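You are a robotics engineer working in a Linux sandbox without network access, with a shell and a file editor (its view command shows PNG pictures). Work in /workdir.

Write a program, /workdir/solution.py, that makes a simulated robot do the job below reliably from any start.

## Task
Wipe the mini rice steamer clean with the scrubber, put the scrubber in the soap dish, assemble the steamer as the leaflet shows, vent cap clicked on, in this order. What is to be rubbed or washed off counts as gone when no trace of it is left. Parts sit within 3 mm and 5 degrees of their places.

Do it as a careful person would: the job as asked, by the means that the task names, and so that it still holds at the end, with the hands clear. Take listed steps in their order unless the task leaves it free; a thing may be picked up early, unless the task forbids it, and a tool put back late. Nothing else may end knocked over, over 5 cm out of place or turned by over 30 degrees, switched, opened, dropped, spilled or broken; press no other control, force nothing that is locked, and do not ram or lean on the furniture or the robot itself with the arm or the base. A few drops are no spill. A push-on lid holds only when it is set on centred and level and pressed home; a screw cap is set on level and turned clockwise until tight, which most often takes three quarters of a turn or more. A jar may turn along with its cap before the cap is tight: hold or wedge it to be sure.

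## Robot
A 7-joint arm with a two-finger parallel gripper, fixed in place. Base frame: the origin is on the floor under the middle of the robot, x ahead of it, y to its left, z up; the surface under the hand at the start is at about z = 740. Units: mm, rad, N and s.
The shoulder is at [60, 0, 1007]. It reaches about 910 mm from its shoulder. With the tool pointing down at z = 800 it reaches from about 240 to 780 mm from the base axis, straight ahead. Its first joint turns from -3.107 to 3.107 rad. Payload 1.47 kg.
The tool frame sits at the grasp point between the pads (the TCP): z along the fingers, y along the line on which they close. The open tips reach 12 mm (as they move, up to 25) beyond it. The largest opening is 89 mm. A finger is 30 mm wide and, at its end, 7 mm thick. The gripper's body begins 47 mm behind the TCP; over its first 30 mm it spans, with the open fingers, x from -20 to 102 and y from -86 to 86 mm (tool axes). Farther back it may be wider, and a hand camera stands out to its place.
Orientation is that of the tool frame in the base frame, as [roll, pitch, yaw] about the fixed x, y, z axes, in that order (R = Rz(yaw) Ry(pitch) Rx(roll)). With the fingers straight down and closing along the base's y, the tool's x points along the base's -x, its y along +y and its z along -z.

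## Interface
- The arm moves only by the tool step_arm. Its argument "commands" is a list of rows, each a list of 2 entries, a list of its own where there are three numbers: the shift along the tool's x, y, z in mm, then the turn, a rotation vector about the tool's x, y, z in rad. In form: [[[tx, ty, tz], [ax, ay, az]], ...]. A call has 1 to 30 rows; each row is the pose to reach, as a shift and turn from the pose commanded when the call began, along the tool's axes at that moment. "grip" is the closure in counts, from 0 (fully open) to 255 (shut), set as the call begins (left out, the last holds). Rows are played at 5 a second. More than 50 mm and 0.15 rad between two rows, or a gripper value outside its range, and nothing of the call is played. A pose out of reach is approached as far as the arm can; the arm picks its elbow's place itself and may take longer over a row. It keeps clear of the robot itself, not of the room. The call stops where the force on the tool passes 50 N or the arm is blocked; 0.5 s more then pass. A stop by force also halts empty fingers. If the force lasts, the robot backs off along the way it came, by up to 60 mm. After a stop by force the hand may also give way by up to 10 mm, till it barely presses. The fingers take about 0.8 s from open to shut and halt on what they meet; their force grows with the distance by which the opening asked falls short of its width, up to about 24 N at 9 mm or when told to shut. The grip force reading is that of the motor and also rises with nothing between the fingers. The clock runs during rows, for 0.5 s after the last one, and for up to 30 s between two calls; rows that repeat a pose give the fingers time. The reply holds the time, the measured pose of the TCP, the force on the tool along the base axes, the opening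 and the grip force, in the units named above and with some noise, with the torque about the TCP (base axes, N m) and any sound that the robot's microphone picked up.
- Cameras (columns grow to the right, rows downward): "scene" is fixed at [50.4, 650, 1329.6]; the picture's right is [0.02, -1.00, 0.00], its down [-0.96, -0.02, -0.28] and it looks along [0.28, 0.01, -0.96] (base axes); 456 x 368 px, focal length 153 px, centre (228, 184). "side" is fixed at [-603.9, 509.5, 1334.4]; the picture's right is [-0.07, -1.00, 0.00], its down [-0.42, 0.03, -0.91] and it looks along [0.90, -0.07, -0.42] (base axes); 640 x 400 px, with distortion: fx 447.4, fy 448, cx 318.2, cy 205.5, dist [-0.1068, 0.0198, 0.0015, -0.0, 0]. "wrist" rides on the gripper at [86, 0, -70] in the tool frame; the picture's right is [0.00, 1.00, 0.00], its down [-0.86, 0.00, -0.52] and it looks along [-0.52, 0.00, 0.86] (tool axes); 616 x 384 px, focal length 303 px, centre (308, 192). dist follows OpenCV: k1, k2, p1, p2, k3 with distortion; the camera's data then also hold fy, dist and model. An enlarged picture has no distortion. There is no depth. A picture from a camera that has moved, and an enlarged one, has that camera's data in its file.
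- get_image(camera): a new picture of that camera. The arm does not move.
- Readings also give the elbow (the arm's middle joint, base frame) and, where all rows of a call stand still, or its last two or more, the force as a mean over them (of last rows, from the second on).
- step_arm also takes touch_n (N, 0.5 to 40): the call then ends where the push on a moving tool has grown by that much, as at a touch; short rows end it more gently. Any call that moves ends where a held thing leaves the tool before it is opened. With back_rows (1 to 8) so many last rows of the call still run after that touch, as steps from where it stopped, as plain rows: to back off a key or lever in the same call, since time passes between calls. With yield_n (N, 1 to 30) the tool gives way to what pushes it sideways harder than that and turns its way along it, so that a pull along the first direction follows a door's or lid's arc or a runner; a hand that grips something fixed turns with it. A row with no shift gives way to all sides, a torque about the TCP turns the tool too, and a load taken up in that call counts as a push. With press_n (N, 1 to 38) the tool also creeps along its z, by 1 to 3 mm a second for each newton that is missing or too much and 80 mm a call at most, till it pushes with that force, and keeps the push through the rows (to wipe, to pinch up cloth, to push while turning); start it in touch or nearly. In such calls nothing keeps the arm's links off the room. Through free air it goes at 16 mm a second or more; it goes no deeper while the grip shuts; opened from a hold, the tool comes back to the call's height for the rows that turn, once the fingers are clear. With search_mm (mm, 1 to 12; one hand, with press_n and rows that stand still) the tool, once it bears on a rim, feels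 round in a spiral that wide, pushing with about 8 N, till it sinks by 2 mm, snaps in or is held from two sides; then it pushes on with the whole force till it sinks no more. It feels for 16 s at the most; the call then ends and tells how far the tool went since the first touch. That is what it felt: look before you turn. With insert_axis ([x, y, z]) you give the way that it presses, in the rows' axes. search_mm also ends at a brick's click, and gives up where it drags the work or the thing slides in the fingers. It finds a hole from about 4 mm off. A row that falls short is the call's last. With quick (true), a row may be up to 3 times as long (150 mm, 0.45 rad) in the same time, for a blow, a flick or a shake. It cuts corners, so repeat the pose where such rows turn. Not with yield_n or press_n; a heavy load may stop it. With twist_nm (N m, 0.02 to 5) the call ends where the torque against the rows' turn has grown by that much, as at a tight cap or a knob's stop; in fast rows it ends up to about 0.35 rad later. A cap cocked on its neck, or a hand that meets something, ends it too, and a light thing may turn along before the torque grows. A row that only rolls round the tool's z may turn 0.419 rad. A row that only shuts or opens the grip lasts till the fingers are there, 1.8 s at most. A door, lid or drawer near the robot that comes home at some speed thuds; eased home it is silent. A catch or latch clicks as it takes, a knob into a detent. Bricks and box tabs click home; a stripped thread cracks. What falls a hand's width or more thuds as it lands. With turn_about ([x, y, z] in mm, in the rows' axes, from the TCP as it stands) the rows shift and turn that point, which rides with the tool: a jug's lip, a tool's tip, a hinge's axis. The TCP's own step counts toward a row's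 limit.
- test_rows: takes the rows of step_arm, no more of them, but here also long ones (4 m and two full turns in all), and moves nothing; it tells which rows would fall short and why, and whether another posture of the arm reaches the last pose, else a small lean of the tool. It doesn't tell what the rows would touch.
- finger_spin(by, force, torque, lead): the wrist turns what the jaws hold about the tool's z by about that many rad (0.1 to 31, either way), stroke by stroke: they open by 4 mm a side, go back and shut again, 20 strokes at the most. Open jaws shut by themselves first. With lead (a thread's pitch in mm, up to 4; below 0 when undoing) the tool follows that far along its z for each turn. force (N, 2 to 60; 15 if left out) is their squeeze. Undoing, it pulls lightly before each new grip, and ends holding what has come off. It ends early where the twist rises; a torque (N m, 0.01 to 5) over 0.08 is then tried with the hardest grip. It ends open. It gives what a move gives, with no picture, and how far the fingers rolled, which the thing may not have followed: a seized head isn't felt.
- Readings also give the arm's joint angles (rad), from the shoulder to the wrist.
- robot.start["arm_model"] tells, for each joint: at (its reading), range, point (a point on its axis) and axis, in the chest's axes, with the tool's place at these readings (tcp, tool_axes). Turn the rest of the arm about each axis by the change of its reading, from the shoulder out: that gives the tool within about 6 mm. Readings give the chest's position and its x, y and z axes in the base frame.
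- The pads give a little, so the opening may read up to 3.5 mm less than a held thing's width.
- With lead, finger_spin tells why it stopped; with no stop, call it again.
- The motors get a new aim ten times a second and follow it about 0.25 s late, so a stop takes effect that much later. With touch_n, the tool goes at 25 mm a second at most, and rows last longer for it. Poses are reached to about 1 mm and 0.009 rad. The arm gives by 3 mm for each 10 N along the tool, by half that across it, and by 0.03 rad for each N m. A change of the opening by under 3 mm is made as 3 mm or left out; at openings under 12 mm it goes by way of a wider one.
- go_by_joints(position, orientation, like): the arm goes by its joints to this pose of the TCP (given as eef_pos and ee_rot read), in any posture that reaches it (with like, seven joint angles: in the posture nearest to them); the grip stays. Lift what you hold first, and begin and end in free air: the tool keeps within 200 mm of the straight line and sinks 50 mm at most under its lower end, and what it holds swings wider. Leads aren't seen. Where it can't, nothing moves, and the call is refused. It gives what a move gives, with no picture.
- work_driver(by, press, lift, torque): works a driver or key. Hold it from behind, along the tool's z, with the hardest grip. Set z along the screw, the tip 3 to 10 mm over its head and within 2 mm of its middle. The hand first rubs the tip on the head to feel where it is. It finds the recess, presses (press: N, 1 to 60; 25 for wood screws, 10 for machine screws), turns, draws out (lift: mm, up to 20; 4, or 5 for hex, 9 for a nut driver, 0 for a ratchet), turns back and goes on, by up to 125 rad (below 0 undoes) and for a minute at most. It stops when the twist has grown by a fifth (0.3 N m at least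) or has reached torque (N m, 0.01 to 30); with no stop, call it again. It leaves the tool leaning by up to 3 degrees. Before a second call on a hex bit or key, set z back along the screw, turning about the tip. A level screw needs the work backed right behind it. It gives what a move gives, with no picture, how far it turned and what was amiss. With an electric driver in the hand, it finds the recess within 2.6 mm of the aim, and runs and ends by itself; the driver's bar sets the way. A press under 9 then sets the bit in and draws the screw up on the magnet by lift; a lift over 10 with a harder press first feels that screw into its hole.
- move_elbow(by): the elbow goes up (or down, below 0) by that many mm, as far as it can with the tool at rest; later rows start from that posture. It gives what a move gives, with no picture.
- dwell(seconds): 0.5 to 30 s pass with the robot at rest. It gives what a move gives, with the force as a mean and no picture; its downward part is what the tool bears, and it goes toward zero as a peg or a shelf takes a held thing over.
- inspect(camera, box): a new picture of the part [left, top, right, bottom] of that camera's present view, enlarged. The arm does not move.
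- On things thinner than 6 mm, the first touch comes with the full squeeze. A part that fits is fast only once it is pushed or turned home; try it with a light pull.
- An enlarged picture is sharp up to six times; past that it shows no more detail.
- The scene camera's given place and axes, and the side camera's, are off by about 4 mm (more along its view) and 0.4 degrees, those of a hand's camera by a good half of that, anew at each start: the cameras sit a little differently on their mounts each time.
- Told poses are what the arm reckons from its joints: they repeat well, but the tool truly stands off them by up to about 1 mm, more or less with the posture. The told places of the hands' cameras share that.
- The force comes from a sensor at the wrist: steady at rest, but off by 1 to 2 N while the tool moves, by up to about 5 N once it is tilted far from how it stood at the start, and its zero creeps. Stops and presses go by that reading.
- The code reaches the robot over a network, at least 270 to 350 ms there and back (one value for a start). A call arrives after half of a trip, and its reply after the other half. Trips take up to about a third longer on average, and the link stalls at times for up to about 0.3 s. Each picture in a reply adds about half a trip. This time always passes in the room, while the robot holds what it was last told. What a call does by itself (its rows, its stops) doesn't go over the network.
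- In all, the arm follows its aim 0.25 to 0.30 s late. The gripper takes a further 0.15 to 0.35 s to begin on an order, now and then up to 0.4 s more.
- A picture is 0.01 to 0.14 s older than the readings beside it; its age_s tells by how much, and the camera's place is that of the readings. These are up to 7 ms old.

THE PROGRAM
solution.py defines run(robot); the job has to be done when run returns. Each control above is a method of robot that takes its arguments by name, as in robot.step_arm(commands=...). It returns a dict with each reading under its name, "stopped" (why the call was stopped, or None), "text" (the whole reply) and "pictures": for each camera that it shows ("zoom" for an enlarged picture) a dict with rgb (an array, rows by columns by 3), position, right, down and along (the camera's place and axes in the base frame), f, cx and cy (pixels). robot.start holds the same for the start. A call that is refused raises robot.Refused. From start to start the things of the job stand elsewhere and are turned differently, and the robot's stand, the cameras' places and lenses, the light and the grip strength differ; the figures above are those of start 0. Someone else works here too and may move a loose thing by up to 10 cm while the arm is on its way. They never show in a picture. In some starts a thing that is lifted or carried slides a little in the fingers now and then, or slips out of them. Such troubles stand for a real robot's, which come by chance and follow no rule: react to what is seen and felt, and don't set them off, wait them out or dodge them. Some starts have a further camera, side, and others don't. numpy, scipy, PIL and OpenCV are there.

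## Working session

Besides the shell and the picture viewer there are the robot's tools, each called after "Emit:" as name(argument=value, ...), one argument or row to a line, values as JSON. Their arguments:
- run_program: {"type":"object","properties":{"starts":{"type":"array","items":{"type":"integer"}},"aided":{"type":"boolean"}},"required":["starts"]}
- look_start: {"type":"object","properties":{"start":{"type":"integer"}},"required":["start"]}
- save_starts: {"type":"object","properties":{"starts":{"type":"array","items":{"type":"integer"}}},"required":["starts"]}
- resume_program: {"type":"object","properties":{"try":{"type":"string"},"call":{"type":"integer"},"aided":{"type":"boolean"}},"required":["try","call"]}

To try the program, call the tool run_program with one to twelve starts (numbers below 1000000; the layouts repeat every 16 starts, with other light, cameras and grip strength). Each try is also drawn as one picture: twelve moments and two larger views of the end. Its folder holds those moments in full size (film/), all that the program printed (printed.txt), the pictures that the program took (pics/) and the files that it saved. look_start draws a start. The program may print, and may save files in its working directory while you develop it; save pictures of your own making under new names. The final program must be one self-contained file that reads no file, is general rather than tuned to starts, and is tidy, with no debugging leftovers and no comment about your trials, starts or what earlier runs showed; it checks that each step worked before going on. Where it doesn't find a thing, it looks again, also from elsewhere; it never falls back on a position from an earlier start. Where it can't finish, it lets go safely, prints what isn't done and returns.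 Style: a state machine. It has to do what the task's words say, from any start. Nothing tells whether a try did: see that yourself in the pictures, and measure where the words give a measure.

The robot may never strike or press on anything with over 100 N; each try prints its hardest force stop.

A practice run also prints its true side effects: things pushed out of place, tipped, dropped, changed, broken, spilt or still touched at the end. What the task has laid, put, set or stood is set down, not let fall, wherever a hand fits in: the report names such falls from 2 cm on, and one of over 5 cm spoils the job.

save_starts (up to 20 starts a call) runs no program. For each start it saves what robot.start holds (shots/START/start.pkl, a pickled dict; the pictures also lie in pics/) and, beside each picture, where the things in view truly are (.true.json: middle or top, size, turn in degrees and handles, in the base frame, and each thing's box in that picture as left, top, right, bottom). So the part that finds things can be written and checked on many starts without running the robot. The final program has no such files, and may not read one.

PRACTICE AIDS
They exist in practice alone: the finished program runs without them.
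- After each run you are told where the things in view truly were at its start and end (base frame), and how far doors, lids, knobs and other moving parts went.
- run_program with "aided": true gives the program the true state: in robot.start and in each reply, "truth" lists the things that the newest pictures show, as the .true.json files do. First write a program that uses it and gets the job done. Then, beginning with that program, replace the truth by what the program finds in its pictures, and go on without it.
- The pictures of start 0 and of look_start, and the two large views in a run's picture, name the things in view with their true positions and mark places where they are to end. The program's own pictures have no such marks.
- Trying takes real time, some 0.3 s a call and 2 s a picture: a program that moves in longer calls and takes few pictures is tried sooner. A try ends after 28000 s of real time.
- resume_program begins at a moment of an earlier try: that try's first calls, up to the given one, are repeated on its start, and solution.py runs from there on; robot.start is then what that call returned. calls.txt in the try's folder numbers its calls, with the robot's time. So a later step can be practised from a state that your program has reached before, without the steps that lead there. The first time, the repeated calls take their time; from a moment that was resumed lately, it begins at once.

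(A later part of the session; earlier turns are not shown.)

```bash
cd /workdir && sed -n 420,935p solution.py
```

```text
        return local[..., :2] / depth[..., None] * self.focal + self.centre, depth

    def on_plane(self, pixels, z):
        rays = np.c_[(np.atleast_2d(pixels) - self.centre) / self.focal,
                     np.ones(len(np.atleast_2d(pixels)))] @ self.camera[:3, :3].T
        eye = self.camera[:3, 3]
        return eye + rays * ((z - eye[2]) / np.minimum(rays[:, 2:], -1e-3))

    def shows(self, points, margin=1.5):
        pixels, depth = self.project(points)
        seen = (depth > 25) & (pixels > 3).all(1) & (pixels < np.array(self.rgb.shape[1::-1]) - 4).all(1)
        for shape, where in self.screens:
            local = inverse(where)
            for solid in shape.solids:
                seen &= ~solid.hides(apply(local, points), apply(local, self.camera[:3, 3]), margin)
        return seen

    def sample(self, pixels, image=None):
        pixels = pixels.astype(np.float32)
        return cv2.remap(self.rgb if image is None else image, pixels[..., 0], pixels[..., 1],
                         cv2.INTER_LINEAR, borderMode=cv2.BORDER_REPLICATE)


def channels(rgb, shade):
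    """Brightness, red against green and blue against both."""
    return rgb @ np.array([[shade / 3, 0.7, -0.35], [shade / 3, -0.7, -0.35],
                           [shade / 3, 0, 0.7]], np.float32)


def along_loop(loop, spacing):
    """Evenly spaced points on a closed line, and its direction at each."""
    steps = np.roll(loop, -1, 0) - loop
    lengths = np.linalg.norm(steps, axis=1)
    ends = np.cumsum(lengths)
    count = max(16, int(ends[-1] / spacing))
    at = (np.arange(count) + 0.5) * ends[-1] / count
    i = np.searchsorted(ends, at)
    directions = unit(steps[i])
    return loop[i] + directions * (at - ends[i] + lengths[i])[:, None], directions


def inside(polygon, pixels):
    polygon = polygon.astype(np.float32)
    return np.array([cv2.pointPolygonTest(polygon, (float(u), float(v)), False) >= 0
                     for u, v in pixels])


def edges(shape, where, view, spacing=None):
    """The shape's edge points that the view should show, their directions and their signs."""
    spacing = spacing or shape.size / 18
    eye = apply(inverse(where), view.camera[:3, 3])
    parts = []
    for solid in shape.solids:
        pixels, depth = view.project(apply(where, solid.points))
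        if solid.outlined and depth.min() > 5:
            order = cv2.convexHull(pixels.astype(np.float32), returnPoints=False)[:, 0]
            parts.append((*along_loop(solid.points[order], spacing), Rim(None)))
    parts += [(*along_loop(rim.points, spacing), rim) for rim in shape.rims]
    found = [np.zeros((0, 7))]
    for points, directions, rim in parts:
        if rim.window is None:
            seen = np.ones(len(points), bool)
            for solid in shape.solids:
                seen &= ~solid.hides(points, eye, -0.35)
        else:
            seen = inside(view.project(apply(where, rim.window))[0],
                          view.project(apply(where, points))[0])
        if rim.near:
            seen &= (np.cross(directions, UP) * unit(eye - points)).sum(axis=1) > 0.05
        found.append(np.c_[points, directions, np.full(len(points), rim.bright)][seen])
    found = np.vstack(found)
    found = found[view.shows(apply(where, found[:, :3]))]
    return found[:, :3], found[:, 3:6], found[:, 6]


def normals_in(view, where, points, directions):
    """The pixels of edge points, their depths, and the normals that point out of a rim."""
    pixels, depth = view.project(apply(where, points))
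    tangents = unit(view.project(apply(where, points + 0.1 * directions))[0] - pixels)
    return pixels, depth, tangents[:, ::-1] * [-1, 1]


def match(shape, where, view, reach):
    """Finds the picture's edge within reach of each of the shape's edge points.
    Gives the points, the pixels found, the normals, and which were found at all."""
    points, directions, bright = edges(shape, where, view)
    if len(points) < 8:
        return np.zeros((0, 3)), np.zeros((0, 2)), np.zeros((0, 2)), np.zeros(0, bool)
    pixels, depth, normals = normals_in(view, where, points, directions)
    span = max(2.5, reach * view.focal / np.median(depth))
    offsets = np.arange(-np.ceil(span) - 1.5, np.ceil(span) + 1.6, 0.5)
    across = pixels[:, None] + normals[:, None] * offsets[:, None]
    aside = normals[:, None, ::-1] * [1, -1]
    profile = channels(sum(view.sample(across + k * aside) for k in (-1.5, 0, 1.5)) / 3, shape.shade)
    slope = (profile[:, 4:] - profile[:, :-4]) / 2
    strength = np.linalg.norm(slope, axis=2) * (slope[..., 0] * bright[:, None] <= 0)
    before, here, after = strength[:, :-2], strength[:, 1:-1], strength[:, 2:]
    offsets = offsets[3:-3]
    worth = np.sqrt(here) * ((here > before) & (here >= after) & (here > 2.0)) \
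        * np.exp(-0.7 * (offsets / span) ** 2)
    pick = (np.arange(len(points)), worth.argmax(axis=1))
    a, b, c = before[pick], here[pick], after[pick]
    offset = offsets[pick[1]] + 0.25 * (a - c) / np.minimum(a - 2 * b + c, -1e-6)
    found = worth[pick] > 0
    return points, pixels + normals * np.where(found, offset, 0)[:, None], normals, found


class Fit:
    """A pose with the share of the edge points that agree with it, and their number."""

    def __init__(self, where, share, count):
        self.pose, self.share, self.count = where, share, count

    def good(self, share=0.6, count=25):
        return self.share >= share and self.count >= count


def misses(view, where, points, targets, normals):
    """How far each point lies from its edge, in mm at the point."""
    pixels, depth = view.project(apply(where, points))
    return ((pixels - targets) * normals).sum(1) * depth / view.focal


def all_misses(views, where, matches):
    return np.concatenate([misses(view, where, points[found], targets[found], normals[found])
                           for view, (points, targets, normals, found) in zip(views, matches)])


def adjust(residuals, spread, start, scale, worth=60):
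    """Robust least squares for parameters that are expected within spread of zero.
    The residuals count as that many independent ones at most."""
    x, free = start.copy(), np.flatnonzero(spread)
    for _ in range(4):
        r = residuals(x)
        J = np.stack([(residuals(x + 1e-3 * spread * (np.arange(len(x)) == i)) - r) / 1e-3
                      for i in free], axis=1)
        weights = min(1, worth / max(len(r), 1)) / (scale ** 2 * (1 + (r / scale) ** 2) ** 2)
        x[free] -= spread[free] * np.linalg.solve(
            (J.T * weights) @ J + np.eye(len(free)), (J.T * weights) @ r + x[free] / spread[free])
    return x


def fit(shape, guess, views, spread, reach, pivot=None):
    """Refines a pose. spread: how far it may shift along and turn about the pivot's axes."""
    pivot = upright(apply(guess, shape.middle)) if pivot is None else pivot
    rest, spread = inverse(pivot) @ guess, np.array(spread, float)

    def placed(x):
        return pivot @ pose(x[:3], x[3:]) @ rest

    x = np.zeros(6)
    for within in [r for r in (reach, reach, reach / 2, reach / 4) if r > 1.2] + [1.2, 0.8]:
        matches = [match(shape, placed(x), view, within) for view in views]
        x = adjust(lambda y: all_misses(views, placed(y), matches), spread, x, max(0.35, within / 2.5))
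    count = sum(len(m[0]) for m in matches)
    grain = max(np.linalg.norm(view.camera[:3, 3] - placed(x)[:3, 3]) / view.focal for view in views)
    agreeing = (np.abs(all_misses(views, placed(x), matches)) < 0.4 + 0.7 * grain).sum()
    return Fit(placed(x), agreeing / max(count, 1), count)


def turned(shape, where, yaw):
    """The pose turned about the vertical through the shape's middle."""
    middle = apply(where, shape.middle)
    return upright(middle, yaw) @ shifted(where, -middle)


def scan(shape, guesses, view, reach, plane=((1, 0, 0), (0, 1, 0))):
    """Shifts each guess to the best place within reach in a plane; the best of them first."""
    pixel = view.project(apply(guesses[0], shape.middle))[1] / view.focal
    step = max(reach / 8, pixel, 1.0)
    image = cv2.GaussianBlur(channels(view.rgb, shape.shade), (0, 0), 0.6 * step / pixel)
    slopes = [cv2.Sobel(image, cv2.CV_32F, *axis) * (step / pixel / 8) for axis in ((1, 0), (0, 1))]
    grid = np.arange(-(reach // step), reach // step + 1) * step
    shifts = np.stack(np.meshgrid(grid, grid), axis=-1).reshape(-1, 2) @ np.array(plane, float)
    ranked = []
    for where in guesses:
        points, directions, _ = edges(shape, where, view, min(shape.size / 9, 5))
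        if len(points) < 8:
            ranked.append((-np.inf, where))
            continue
        normals = normals_in(view, where, points, directions)[2].astype(np.float32)
        pixels = view.project(apply(where, points) + shifts[:, None])[0]
        du, dv = (view.sample(pixels, s) for s in slopes)
        nu, nv = normals[:, :1], normals[:, 1:]
        across = np.linalg.norm(du * nu + dv * nv, axis=2)
        along = np.linalg.norm(du * nv - dv * nu, axis=2)
        scores = (np.tanh(np.maximum(across - along, 0) / 10) - 0.25).sum(axis=1)
        ranked.append((scores.max(), shifted(where, shifts[scores.argmax()])))
    return [where for _, where in sorted(ranked, key=lambda pair: -pair[0])]


def colour_share(shape, where, view):
    """How well the shape's spots show their colours."""
    share = 1.0
    for colour, spots in shape.spots.items():
        spots = apply(where, spots)
        spots = spots[view.shows(spots, 0)]
        share *= likeness(view.sample(view.project(spots)[0][None]), colour).mean() if len(spots) else 0
    return share


def candidates(shape, view, z):
    """Places at height z where the colours are those of the shape, with bare ground round it."""
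    height, width = view.rgb.shape[:2]
    corners = view.on_plane([(0, 0), (width, 0), (0, height), (width, height)], z)
    low = np.maximum(corners.min(axis=0), view.camera[:3, 3] - 600)
    high = np.minimum(corners.max(axis=0), view.camera[:3, 3] + 600)
    grid = np.stack(np.meshgrid(np.arange(low[0], high[0], 4), np.arange(low[1], high[1], 4), [z]),
                    axis=-1).reshape(-1, 3)
    images = {colour: likeness(view.rgb, colour).astype(np.float32)
              for colour in (*shape.spots, 'wood', 'blue')}
    ground = np.maximum(images['wood'], images['blue'])

    def shown(image, places, offsets):
        pixels = view.project(places[:, None] + offsets)[0]
        within = ((pixels > 0) & (pixels < [width, height])).all(axis=2)
        return within * np.vstack([view.sample(pixels[i:i + 30000], image)
                                   for i in range(0, len(pixels), 30000)])

    points = apply(shape.rest, shape.points)
    sides = circle(1, 0)[::3]
    outline = points[(points @ sides.T).argmax(axis=0)] * [1, 1, 0] + 7 * sides
    found = [np.zeros((0, 5))]
    for yaw in np.arange(24) * PI / 12 if shape.symmetry and shape.radius < 85 else [0]:
        turn, places, scores = upright((0, 0, 0), yaw), grid, np.ones(len(grid))
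        for colour, spots in shape.spots.items():
            if len(places):
                scores = scores * shown(images[colour], places, apply(turn @ shape.rest, spots)).mean(axis=1)
                places, scores = places[scores > 0.45], scores[scores > 0.45]
        if len(places):
            bare = np.maximum(*[shown(ground, places, apply(turn, outline) + UP * level_z)
                                for level_z in (0, points[:, 2].max())])
            found.append(np.c_[scores ** 2 * bare.mean(axis=1), places, np.full(len(places), yaw)])
    found, best = np.vstack(found), []
    while len(best) < 3 and len(found) and found[:, 0].max() > 0.15:
        _, *place, yaw = found[found[:, 0].argmax()]
        best.append(upright(place, yaw) @ shape.rest)
        found = found[np.linalg.norm(found[:, 1:4] - place, axis=1) > max(shape.size, 25)]
    return best


def share_in_view(shape, where, view):
    return view.shows(apply(where, shape.skin[::5]), 0).mean()


def best_fit(shape, starts, view, spread, pivot=None):
    """The best of the fits from several first guesses."""
    fits = [fit(shape, where, [view], spread, 3, pivot) for where in starts]
    if not any(found.good(0.85) for found in fits):
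        fits += [fit(shape, found.pose, [view], spread, 7, pivot) for found in fits]
    return max(fits, key=lambda found: (found.share - 0.3) * found.count ** 0.5)


def fit_resting(shape, guess, view, reach):
    """Fits a shape that rests as the guess does, within reach of it but turned any way."""
    spread = (8, 8, 2.5, 0, 0, 0)
    if not shape.symmetry:
        return best_fit(shape, scan(shape, [guess], view, reach), view, spread)
    count = 36 if shape.size < 60 else 90
    if shape.radius > 85:  # round but for small marks, so its middle can be found first
        guess = best_fit(shape, scan(shape, [guess], view, reach), view, spread).pose
        reach, count = 0, 120
    starts = []
    for where in scan(shape, [turned(shape, guess, 2 * PI * k / count) for k in range(count)], view, reach):
        if len(starts) < 3 and all(angle_between(where, other) > 0.5 for other in starts):
            starts.append(where)
    return best_fit(shape, starts, view, spread[:5] + (0.15,))


def detect(shape, view, z):
    """The fits of a shape that rests at about height z, anywhere in the view."""
    fits = [fit_resting(shape, guess, view, 10) for guess in candidates(shape, view, z)]
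    return [found for found in fits if found.good(0.7) and colour_share(shape, found.pose, view) > 0.6
            and share_in_view(shape, found.pose, view) > 0.85]


# ---------------------------------------------------------------------------------------
# The arm
# ---------------------------------------------------------------------------------------

class Chain:
    """The arm's joints, to tell which poses it reaches and in what posture."""

    def __init__(self, start):
        model = start['arm_model']
        chest = np.eye(4)
        chest[:3, :3], chest[:3, 3] = np.transpose(start['chest axes']), start['chest position']
        self.at = np.array(model['at'])
        self.low, self.high = np.transpose(model['range'])
        self.low[3], self.low[5] = 0.55, -0.3  # never stretched out, the wrist never bent back
        self.points = apply(chest, model['point'])
        self.axes = unit(np.array(model['axis']) @ chest[:3, :3].T)
        self.tool = chest @ pose(model['tcp'],
                                 Rotation.from_matrix(np.transpose(model['tool_axes'])).as_rotvec())
        self.shoulder = self.points[0]

    def azimuth(self, point):
        return heading(point - self.shoulder)

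    def radius(self, point):
        return np.hypot(*(point - self.shoulder)[:2])

    def links(self, joints):
        """The tool's pose, and a point on each joint's axis and its direction."""
        turns = Rotation.from_rotvec(self.axes * (joints - self.at)[:, None]).as_matrix()
        T, points, axes = np.eye(4), np.zeros((7, 3)), np.zeros((7, 3))
        for i in range(7):
            points[i], axes[i] = apply(T, self.points[i]), T[:3, :3] @ self.axes[i]
            T[:3, 3] += T[:3, :3] @ (self.points[i] - turns[i] @ self.points[i])
            T[:3, :3] = T[:3, :3] @ turns[i]
        return T @ self.tool, points, axes

    def forearm(self, joints):
        """The centres and radii of balls that hold the forearm, however it is turned."""
        _, points, axes = self.links(joints)
        return zip(points[5] - np.outer([0, 70, 150, 240], axes[4]), (100, 100, 75, 65))

    def solve(self, tool, joints, fixed):
        """Joint angles for a pose, from a first guess of which one joint stays as it is."""
        joints, free = np.array(joints, float), np.arange(7) != fixed
        scale = np.array([1, 1, 1, 250, 250, 250])
        for _ in range(40):
            T, points, axes = self.links(joints)
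            miss = np.r_[tool[:3, 3] - T[:3, 3], turn_of(tool @ inverse(T))] * scale
            if np.abs(miss).max() < 0.3:
                return np.r_[joints[:6], wrap(joints[6])]
            J = np.vstack([np.cross(axes, T[:3, 3] - points).T, axes.T])[:, free] * scale[:, None]
            step = J.T @ np.linalg.solve(J @ J.T + 10 * np.eye(6), miss)
            joints[free] += step * min(1, 0.4 / np.abs(step).max())
        return None

    def posture(self, tool, margin=0.0):
        """Joint angles for a pose, the elbow as upright as the wrist's range allows, or None."""
        azimuth = self.azimuth(tool[:3, 3])
        joints = self.solve(tool, [azimuth, 0.1, 0, 1.7, 0, 1.35, azimuth - lean_and_yaw(tool)[1]], 2)
        limit = self.high[6] - 0.12
        if joints is not None and abs(joints[6]) > limit:
            joints = self.solve(tool, np.r_[joints[:6], np.sign(joints[6]) * limit], 6)
        if joints is None or np.minimum(joints - self.low, self.high - joints).min() < margin:
            return None
        return joints

    def drawn_in(self, tool, margin, most):
        """The pose moved toward the robot till it is in reach, by most mm at most."""
        inward = -level(self.azimuth(tool[:3, 3]))
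        for by in np.arange(0, min(most, self.radius(tool[:3, 3]) - 300), 4):
            if self.posture(shifted(tool, inward * by), margin) is not None:
                return shifted(tool, inward * by)
        return tool


class Trouble(Exception):
    """A step did not go as it should have."""


class Arm:
    OPEN = 88.9

    def __init__(self, robot):
        self.robot, self.chain, self.sounds = robot, Chain(robot.start), []
        self.note(robot.start)

    def note(self, reply):
        """Keeps the readings, and tells whether the call ran to its end."""
        self.tool = pose(reply['eef_pos'], Rotation.from_euler('xyz', reply['ee_rot']).as_rotvec())
        self.joints, self.force = np.array(reply['joint angles']), np.array(reply['force'])
        self.gap, self.rested, self.stopped = reply['finger_gap'], False, reply.get('stopped')
        self.sounds += re.findall(r'heard: *(.*)', reply.get('text', ''))
        return not self.stopped

    def rest(self):
        if not self.rested:
            self.note(self.robot.dwell(seconds=0.5))
            self.rested = True

    def is_at(self, target):
        return distance(self.tool, target) < 8 and angle_between(self.tool, target) < 0.04

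    def play(self, poses, **options):
        """Goes through the poses, a row each. False if it was stopped or fell short."""
        for first in range(0, len(poses), 30):
            batch = poses[first:first + 30]
            local = [inverse(self.tool) @ T for T in batch]
            rows = [[T[:3, 3].tolist(), turn_of(T).tolist()] for T in local]
            if not (self.note(self.robot.step_arm(commands=rows, **options)) and self.is_at(batch[-1])):
                return False
        return True

    def slide(self, target, step, **options):
        """Goes along a straight line, by step mm in each row."""
        return self.play(line(self.tool, target, step), **options)

    def follow(self, poses):
        """A move through free air. One that begins under load takes a second go."""
        if not self.play(poses) and (self.stopped or not self.slide(poses[-1], 20)):
            raise Trouble(self.stopped or 'the arm fell short')

    def move(self, target, step=30.0):
        self.follow(line(self.tool, target, step))

    def align(self, target):
        """A short move that is corrected till the readings agree with it."""
        for _ in range(2):
            if distance(self.tool, target) < 0.9 and angle_between(self.tool, target) < 0.008:
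                return
            self.move(target, 10)
            self.rest()

    def arc(self, target, joints, bend):
        """Poses that lead round the shoulder to the target, bent inward by so many mm.
        The wrist unwinds on the way."""
        ends = []
        for tool, roll in ((self.tool, self.joints[6]), (target, joints[6])):
            place, (lean, yaw) = tool[:3, 3], lean_and_yaw(tool)
            azimuth = self.chain.azimuth(place)
            ends.append(np.r_[azimuth, self.chain.radius(place), place[2],
                              azimuth - roll - wrap(azimuth - yaw - roll),
                              apply(upright((0, 0, 0), -yaw), lean)])
        change = ends[1] - ends[0]
        length = np.linalg.norm(change[:3] * [max(ends[0][1], ends[1][1]), 1, 1]) + PI * bend
        count = int(max(length / 35, (abs(change[3]) + np.linalg.norm(change[4:])) / 0.09)) + 1
        shares = np.arange(1, count + 1) / count
        rows = ends[0] + np.outer(shares, change)
        rows[:, 1] -= bend * np.sin(PI * shares)
        return [tool_pose(self.chain.shoulder * [1, 1, 0] + level(azimuth) * radius + UP * z,
                          yaw, apply(upright((0, 0, 0), yaw), lean))
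                for azimuth, radius, z, yaw, *lean in rows]

    def swing_to(self, target):
        """A long move through free air, which ends in about the planned posture."""
        joints = self.chain.posture(target)
        if joints is None:
            raise Trouble('a pose is out of reach')
        if abs(self.joints[2] * self.joints[1]) > 0.2:
            self.note(self.robot.move_elbow(by=150))
        for bend in 0, 30, 60, 100, 150, 0:
            poses = self.arc(target, joints, bend)
            if all(self.chain.posture(tool, 0.1) is not None for tool in poses[2:-1:3]):
                break
        if self.play(poses) and np.abs(joints - self.joints)[3:].max() < 0.3:
            return
        if not self.stopped:
            with contextlib.suppress(self.robot.Refused):
                self.note(self.robot.go_by_joints(
                    position=target[:3, 3].tolist(), like=joints.tolist(),
                    orientation=Rotation.from_matrix(target[:3, :3]).as_euler('xyz').tolist()))
        if self.stopped or not self.is_at(target):
            raise Trouble(self.stopped or 'the arm fell short')

    def set_gap(self, gap):
        counts = int(np.clip(round((self.OPEN - gap) / self.OPEN * 255), 0, 255))
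        self.play([self.tool] * 4, grip=counts)


def camera_pose(picture):
    T = np.eye(4)
    T[:3] = np.transpose([picture[key] for key in ('right', 'down', 'along', 'position')])
    return T


class Camera:
    """The camera on the wrist."""

    def __init__(self, robot, arm):
        self.robot, self.arm, self.gains = robot, arm, 1.0
        self.blank = robot.start['pictures']['wrist']
        self.mount = inverse(arm.tool) @ camera_pose(self.blank)

    def view_of(self, picture, screens):
        fingers = (hand(round(self.arm.gap), whole=False), self.arm.tool)
        return View(picture, self.arm.tool @ self.mount, self.gains, [fingers, *screens])

    def wide(self, screens=(), balance=False):
        self.arm.rest()
        picture = self.robot.get_image(camera='wrist')['pictures']['wrist']
        if balance:
            self.gains = white_balance(picture['rgb'])
        return self.view_of(picture, screens)

    def close_up(self, points, margin, screens=()):
        """A picture enlarged to show the points, and margin mm round them."""
        self.arm.rest()
        frame = self.view_of(self.blank, ())
        pixels, depth = frame.project(points)
        size, border = np.array(frame.rgb.shape[1::-1]), (margin * frame.focal / depth)[:, None]
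        low = np.clip((pixels - border).min(axis=0), 0, size - 64)
        high = np.clip((pixels + border).max(axis=0), low + 64, size)
        if ((high - low) / size).max() > 0.85:
            return self.wide(screens)
        box = [int(edge) for edge in (*low, *high)]
        return self.view_of(self.robot.inspect(camera='wrist', box=box)['pictures']['zoom'], screens)

    def aim(self, point, away, yaw, lean):
        """The tool's pose that has the camera look at a point from so far away."""
        tool = tool_pose((0, 0, 0), yaw, lean_toward(yaw, lean))
        camera = tool @ self.mount
        return shifted(tool, point - away * camera[:3, 2] - camera[:3, 3])

    def calibrate(self, shape, guess, views):
        """Finds how the camera truly sits, from several views of one upright thing.
        Gives that thing's fit."""
        cameras = [view.camera for view in views]
        spread = np.array([2.5, 2.5, 5, 0.006, 0.006, 0.006, 8, 8, 8, 0.05])
        alone = [best_fit(shape, scan(shape, [guess], view, 16), view, (8, 8, 6, 0, 0, 0.03)) for view in views]
        matches = [match(shape, found.pose, view, 1.2) for found, view in zip(alone, views)]

        def placed(x):
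            for view, camera in zip(views, cameras):
                view.camera = camera @ pose(x[:3], x[3:6])
            return shifted(turned(shape, guess, x[9]), x[6:9])

        x = np.zeros(10)
        for scale in (10, 3, 1, 0.5, 0.35):
            x = adjust(lambda y: all_misses(views, placed(y), matches), spread, x, scale, 400)
            if scale < 3:
                matches = [match(shape, placed(x), view, 2 * scale) for view in views]
```

```bash
cd /workdir && sed -n 935,1300p solution.py
```

```text
                matches = [match(shape, placed(x), view, 2 * scale) for view in views]
        found = fit(shape, placed(x), views, (1, 1, 1, 0, 0, 0.01), 1)
        if found.good(0.8):
            self.mount = self.mount @ pose(x[:3], x[3:6])
        return found


# ---------------------------------------------------------------------------------------
# The parts: where the pads take each one, and where it goes
# ---------------------------------------------------------------------------------------

@dataclasses.dataclass(eq=False)
class Part:
    shape: Shape
    base: Shape          # the thing that takes it
    seat: np.ndarray     # its place in that thing's frame
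    entry: float         # from how high over its place it can touch something
    pinch: tuple         # the point that the pads close on, along the part's y
    width: float         # the part's width there
    depth: float         # how far the pads reach below that point
    most_pitch: float = 0.5
    rolls: tuple = (0,)  # leans of the hand about the pads' level line that the part allows
    moves: tuple = (0,)  # how far along its z the pads may be moved from that point
    spare: float = 12.0  # how much wider than the part the fingers open to let it go
    drop: float = 0.0    # how far over its place the fingers meet something
    play: float = 3.0    # how far from its place it may end
    clicks: bool = False
    sag: float = 0.0     # by how much it may tip when it is held by its rim
    creep: float = 0.0   # how far it shifts along its y as the fingers open
    leans: bool = False  # its place leaves it room to lean along its x

    @property
    def opening(self):
        return self.width + self.spare + 8

    @property
    def hover(self):
        """The height over its place at which it is clear however it hangs."""
        return self.entry + 25 + 100 * self.sag


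# The pot is taken with the hand leaning, so that one finger props its wall under the flange.
PARTS = [
    Part(SCRUBBER, DISH, pose((0, 0, 4)), 10, (0, 0, 111), 23.6, 17, most_pitch=0.35, drop=2, play=9),
    Part(POT, STEAMER, pose((0, 0, PLATE_Z)), 81, (0, 68.5, 85.2), 10.5, 16, most_pitch=0, rolls=(0.4,),
         spare=18, drop=9, sag=0.3, creep=0.8),
    Part(BASKET, POT, pose((0, 0, 54.5)), 32, (0, 0, 25), 15.8, 9),
    Part(RING, STEAMER, pose((0, 0, DECK_Z + 0.5)), 15, (0, 80.2, 12.5), 10.5, 4, most_pitch=0.2,
         drop=5, sag=0.1),
    Part(LID, STEAMER, pose((0, 0, 130.5)), 13, (0, HANDLE_Y, 56.5), 13.6, 12,
         rolls=(0, 0.2, -0.2, 0.38, -0.38), sag=0.1),
    Part(VALVE, LID, pose((*SOCKET, 29.7)), 12, (0, 0, 16.5), 18.4, 8, drop=3),
    Part(CAP, LID, pose((*SOCKET, 30)), 21, (0, 0, 18), 37.8, 9, clicks=True),
    Part(CUP, STEAMER, pose((107.9, 0, 59.2)), 20, (0, 0, 38), 51.6, 9),
    Part(HOLDER, STEAMER, pose((-106.4, 0, 55.5)), 41, (-4.2, 0, 45), 59.6, 10),
    Part(PADDLE, HOLDER, pose((-4.3, 0, 4)), 51, (0, 0, 95), 17.5, 4.5, most_pitch=1.0,
         moves=(0, 48), leans=True)]


def root_of(base):
    """The thing on the table that a part's base is, or sits on."""
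    return DISH if base is DISH else STEAMER


def grasp_pose(point, yaw, pitch, roll, depth, gap):
    """The tool's pose with the pads about a point, and their lowest corner depth below it."""
    side, slant = (1 if pitch >= 0 else -1), max(abs(pitch), 1e-6)
    middle = (min(depth / np.tan(slant), 30 * np.cos(slant)) - depth * np.tan(slant)) / 2
    return (tool_pose(point, yaw) @ pose(turn=(roll, 0, 0))
            @ pose((-side * middle, 0, depth), (0, pitch, 0)) @ pose((side * 15, 0, -fingertip(gap))))


def lean_of(tool):
    return np.arccos(np.clip(-tool[2, 2], -1, 1))


def cheapest(options):
    return min(options, key=lambda option: option[0], default=(np.inf, None))


class World:
    """Where the things are, and which poses of the hand that leaves free."""

    def __init__(self, chain):
        self.chain, self.table_z = chain, 740.0
        self.poses = {}      # of the shapes that have been found and are not in the hand
        self.placed = []     # the parts that are in their places
        self.vacated = {}    # for each shape, the flat place where it has stood
        self.shunned = []    # poses of the tool at which a grasp has failed
        self.area = None     # round the robot and the things; walls may stand beyond it

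    def note_area(self):
        points = np.vstack([self.chain.shoulder + circle(150, 0)]
                           + [apply(where, shape.points) for shape, where in self.poses.items()])
        self.area = Solid(points * [1, 1, 0], points * [1, 1, 0] + UP * 3000)

    def others(self, *shapes):
        return [(shape, where) for shape, where in self.poses.items() if shape not in shapes]

    def update(self, shape, where):
        """Notes a new pose; what sits on the thing goes with it."""
        for part in self.placed:
            if part.base is shape:
                self.update(part.shape, where @ inverse(self.poses[shape]) @ self.poses[part.shape])
        self.poses[shape] = where

    def assembly(self, root):
        """One shape for a thing and the parts that sit on it."""
        solids, rims = list(root.solids), list(root.rims)
        for part in self.placed:
            if root_of(part.base) is root:
                where = inverse(self.poses[root]) @ self.poses[part.shape]
                solids += [Solid(apply(where, solid.points), outlined=solid.outlined, opaque=solid.opaque)
                           for solid in part.shape.solids]
                rims += [Rim(apply(where, rim.points), rim.bright)
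                         for rim in part.shape.rims if rim.window is None]
        return Shape(root.name, solids, rims, symmetry=root.symmetry, shade=root.shade)

    def top(self):
        return max([self.table_z + 150] + [apply(where, shape.points)[:, 2].max()
                                           for shape, where in self.poses.items()])

    def clearance(self, mover, at, *ignored):
        """The least distance from a shape at a pose to the other things, up to 30 mm."""
        least, local = 30.0, inverse(at)
        low, high = mover.points.min(axis=0) - least, mover.points.max(axis=0) + least
        for shape, where in self.others(*ignored):
            points = apply(local @ where, shape.skin)
            points = points[((points > low) & (points < high)).all(axis=1)]
            if len(points):
                least = min(least, *[solid.distances(points).min() for solid in mover.solids])
        return least

    def forearm_room(self, joints):
        """The least distance from the forearm to the table and the things."""
        points = np.vstack([apply(where, shape.skin[::4]) for shape, where in self.poses.items()])
        return min(min(np.linalg.norm(points - centre, axis=1).min(), centre[2] - self.table_z) - radius
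                   for centre, radius in self.chain.forearm(joints))

    def cost(self, tool, gap, lift, *ignored):
        """How awkward it is to come down by lift to a pose. Infinite where it can't be done."""
        gripper = hand(round(gap))
        points = apply(tool, gripper.points)
        beyond = self.area.distances(points).max()
        if lean_of(tool) > 1.0 or beyond > 150 or points[:, 2].min() < self.table_z + 0.5:
            return np.inf
        high = self.chain.posture(raised(tool, lift), 0.04)
        low = high if high is None else self.chain.posture(tool, 0.04)
        if low is None:
            return np.inf
        room = min(self.clearance(gripper, backed(tool, by), *ignored) for by in (0, 20, 45))
        arm_room = self.forearm_room(low)
        if room < 1 or arm_room < 15:
            return np.inf
        return (4 * lean_of(tool) ** 2 + 0.05 * low[6] ** 2
                + 3 * max(0, 1 - room / 15) ** 2 + 3 * max(0, 1 - arm_room / 70) ** 2
                + 2 * sum(distance(tool, T) < 15 and angle_between(tool, T) < 0.3 for T in self.shunned)
                + 5 * max(0, 0.9 - high[3]) + 4 * max(0, 0.3 - low[5]) + max(0, beyond / 50 - 1) ** 2)

    def grasps(self, part, where):
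        """The tool's poses that would take the part at that pose, the most upright first."""
        found = []
        turns = np.arange(24) * PI / 12 if part.shape.symmetry == 0 else [0]
        for turn, move in itertools.product(turns, part.moves):
            frame = where @ upright(UP * move, turn)
            if abs(frame[2, 1]) > 0.1:
                continue
            point = apply(frame, part.pinch)
            depth = min(part.depth, point[2] - apply(where, part.shape.points)[:, 2].min() - 1)
            for side in (1, -1) if part.shape.symmetry or part.pinch[1] else (1,):
                yaw = heading(frame[:3, 1]) + side * PI / 2
                found += [(move / 20, grasp_pose(point, yaw, pitch, side * roll, depth, part.width))
                          for pitch in (0, 0.17, -0.17, 0.33, -0.33, 0.47, 0.7, 0.85, 0.98)
                          for roll in part.rolls if abs(pitch) <= part.most_pitch]
        return sorted(found, key=lambda grasp: grasp[0] + 4 * lean_of(grasp[1]) ** 2)

    def seats(self, part):
        """The poses of the part in its place, in the frame of its base."""
        count = part.shape.symmetry or 24
        return [part.seat @ upright((0, 0, 0), 2 * PI * k / count) for k in range(count)]

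    def best_seat(self, part, held):
        """(cost, seat) for a part that has the pose held in the tool's frame."""
        options = []
        for seat in self.seats(part):
            goal = self.poses[part.base] @ seat
            tool = raised(goal, part.drop + 4) @ inverse(held)
            cost = self.cost(tool, part.width + 10, part.entry + 8 - part.drop, part.shape)
            outward = (goal - self.poses[STEAMER])[:3, 3] * [1, 1, 0]
            if np.linalg.norm(outward) > 80 and outward @ tool[:3, 0] < 0:
                cost += 2  # the camera would be over the lid, and not see the place
            options.append((cost, seat))
        return cheapest(options)

    def best_grasp(self, part, where, then):
        """(cost, tool's pose) to take the part, with the cost of what then is done with it."""
        best, later = (np.inf, None), {}
        for extra, tool in self.grasps(part, where):
            if extra + 4 * lean_of(tool) ** 2 >= best[0]:
                break
            held = inverse(tool) @ where
            key = tuple(held[:3, 2 if part.shape.symmetry == 0 else 0:].round(2).flat)
            cost = extra + later.get(key, 0)
            if cost < best[0]:
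                cost += self.cost(tool, part.opening, 100, part.shape)
            if cost < best[0] and key not in later:
                later[key] = then(part, held)[0]
                cost += later[key]
            best = cheapest([best, (cost, tool)])
        return best

    def pauses(self, part):
        """(cost, pose) for free places from which the part could be taken to its own."""
        shape, options = part.shape, []
        foot = np.linalg.norm(apply(shape.rest, shape.points)[:, :2], axis=1).max()
        for other, point in self.vacated.items():
            for yaw in np.arange(12) * PI / 6 if other.radius > 0.88 * foot else []:
                where = upright(point, yaw) @ shape.rest
                if self.clearance(shape, where, shape) > 15:
                    options.append((self.best_grasp(part, where, self.best_seat)[0], where))
        return sorted(options, key=lambda option: option[0])

    def best_pause(self, part, held, pauses):
        """(cost, pose) of the best of those places for a part that is held in that way."""
        best = (np.inf, None)
        for cost, where in pauses:
            if cost < best[0]:
                cost += self.cost(raised(where, 6) @ inverse(held), part.opening, 60, part.shape)
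                best = cheapest([best, (cost, where)])
        return best

    def plan(self, part):
        """The tool's pose to take the part, and the places to set it down for a change of grip
        where its own is hard to reach without one."""
        where = self.poses[part.shape]
        cost, tool = self.best_grasp(part, where, self.best_seat)
        pauses = [option for option in self.pauses(part) if option[0] < cost - 2] if cost > 8 else []
        if pauses:
            _, other = self.best_grasp(part, where, functools.partial(self.best_pause, pauses=pauses))
            if other is not None:
                return other, pauses
        return tool, []


# ---------------------------------------------------------------------------------------
# The job, as a state machine
# ---------------------------------------------------------------------------------------

class State(enum.Enum):
    """Each state is carried out by the Job's method of that name, which gives the next one."""
    SURVEY = 'survey'
    CHOOSE = 'choose'
    SEARCH = 'search'
    RELOCATE = 'relocate'
    PICK = 'pick'
    WIPE = 'wipe'
    SET_DOWN = 'set_down'
    PLACE = 'place'
    PUSH = 'push'
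    CHECK = 'check'
    STRAIGHTEN = 'straighten'
    RECOVER = 'recover'
    GIVE_UP = 'give_up'
    DONE = 'done'


SHAPES = [STEAMER, LID, POT, BASKET, RING, DISH, SCRUBBER, PADDLE, HOLDER, CUP, CAP, VALVE]
STRAIGHT_DOWN = 0.54  # the lean of the hand at which its camera looks straight down
MOST_SETBACKS = 16    # for each part
# What is tried, one after another, for a part that does not go into its place
NUDGES = [(0, 0, 0), (0, 0, 0), (1.5, 0, 0), (-1.5, 0, 0), (0, 1.5, 0), (0, -1.5, 0)]


def tray_points(picture, chain, z):
    """The middle between the two trays and the middle of each, as a fixed camera shows them."""
    view = View(picture, camera_pose(picture))
    points = np.stack(np.meshgrid(np.arange(-150, 900, 8), np.arange(-900, 900, 8), [z]), axis=-1).reshape(-1, 3)
    reach = np.linalg.norm((points - chain.shoulder)[:, :2], axis=1)
    points = points[view.shows(points) & (reach > 200) & (reach < 900)]
    red, _, blue = view.sample(view.project(points)[0][None])[0].T
    points = points[blue > 1.5 * red + 5]
    if len(points) < 200:
        return [chain.shoulder * [1, 1, 0] + 500 * level(azimuth) + UP * z for azimuth in (0.4, 1.1, -0.3)]
    axes = np.linalg.svd(points - points.mean(axis=0), full_matrices=False)[2]
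    points = points @ axes.T
    side = points[:, 0] > np.percentile(points[:, 0], (2, 98)).mean()
    ends = [np.percentile(tray, (3, 97), axis=0).mean(axis=0) @ axes for tray in (points[side], points[~side])]
    return [(ends[0] + ends[1]) / 2, *ends]


def stains(view, plate):
    """The points of the plate, in its own frame, that are redder than the metal."""
    grid = np.stack(np.meshgrid(*[np.arange(-60, 61.0)] * 2, [0]), axis=-1)[:, :, 0]
    radii = np.linalg.norm(grid, axis=2, keepdims=True)
    points = apply(plate, grid * np.minimum(1, (PLATE_RADIUS - 3) / np.maximum(radii, 1)))
    rgb = cv2.blur(view.sample(view.project(points)[0]), (3, 3))
    redness = np.log((rgb[..., 0] + 5) / (rgb[..., 2] + 5))
    stained = (redness > np.median(redness) + 0.2) | (redness > median_filter(redness, 21) + 0.04)
    stained &= radii[..., 0] < PLATE_RADIUS - 3
    stained &= rgb[..., 0] > 0.93 * median_filter(rgb[..., 0], 9)  # not the dark groove in the plate
    return grid[stained][view.shows(points[stained], 5)]


def strokes(spots):
    """A path for the scrubber over spots of the plate. It goes to and fro along y, the way
    in which the pads hold it most firmly, and advances slowly along x."""
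    middle = (spots.max(axis=0) + spots.min(axis=0)) / 2
    half_x, half_y, _ = np.maximum(np.ptp(spots, axis=0) / 2 - [10, 5, 0], [2, 13, 0])
    share = np.linspace(0, 1, 30 * max(3, int(half_x * half_y / 200)))
    path = middle + np.c_[half_x * (2 * share - 1),
                          half_y * np.sin(share * len(share) * 9 / half_y), 0 * share]
    return path * np.minimum(1, 38 / np.maximum(np.linalg.norm(path, axis=1, keepdims=True), 1))


class Job:
    def __init__(self, robot):
        self.robot, self.arm = robot, Arm(robot)
        self.camera, self.world = Camera(robot, self.arm), World(self.arm.chain)
        self.lookouts = tray_points(robot.start['pictures']['scene'], self.arm.chain, self.world.table_z)
        self.part = None       # the part that is being dealt with
        self.held = None       # its pose in the tool's frame, while it is in the hand
        self.taken = None      # the same, as it was at first
        self.origin = None     # its pose before it was picked up
        self.pauses = []       # the free places for a change of grip, where it needs one
        self.last_seen = {}    # where the things that have gone missing were
        self.in_doubt = None   # the steamer or the dish, where it may have been moved
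        self.straightenings = 8  # that are left for a leaning part
        self.stain = None      # the points of the plate that were dirty at first
        self.rounds = 0        # of rubbing
        self.clean = False
        self.setbacks, self.misses = collections.Counter(), collections.Counter()

    def run(self, state=State.SURVEY):
        while state is not State.DONE:
            try:
                state = getattr(self, state.value)()
            except (Trouble, self.robot.Refused) as trouble:
                print(f'{state.value} ({self.part.shape.name if self.part else "start"}): {trouble}')
                self.setbacks[self.part] += 1
                state = State.RECOVER
            if state is not State.DONE and self.setbacks[self.part] > MOST_SETBACKS:
                state = State.GIVE_UP

    # ----- getting about

    def way_up(self, tool):
        """Poses from a given one to one from which the hand and its load pass over everything.
        While they rise, they draw in toward the robot only as far as the reach demands."""
        chain, points, lifted = self.arm.chain, hand(round(self.arm.gap)).points, backed
        if self.held is not None:
            points, lifted = np.vstack([points, apply(self.held, self.part.shape.points)]), raised
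        height = self.world.top() + 35 - apply(tool, points)[:, 2].min()
        way, count = [tool], int(np.ceil(height / 20))
        for _ in range(count):
            way.append(chain.drawn_in(lifted(way[-1], height / count), 0.02, 40))
        end = way[-1][:3, 3]
        perch = shifted(way[-1], level(chain.azimuth(end)) * min(0, 620 - chain.radius(end)))
        perch = chain.drawn_in(perch, 0.15, 300)
        return way + line(way[-1], perch, 30) * bool(distance(way[-1], perch) > 3)

    def rise(self):
        way = self.way_up(self.arm.tool)
        if distance(way[0], way[-1]) > 5:
            self.arm.follow(way[1:])

    def go_to(self, tool):
```

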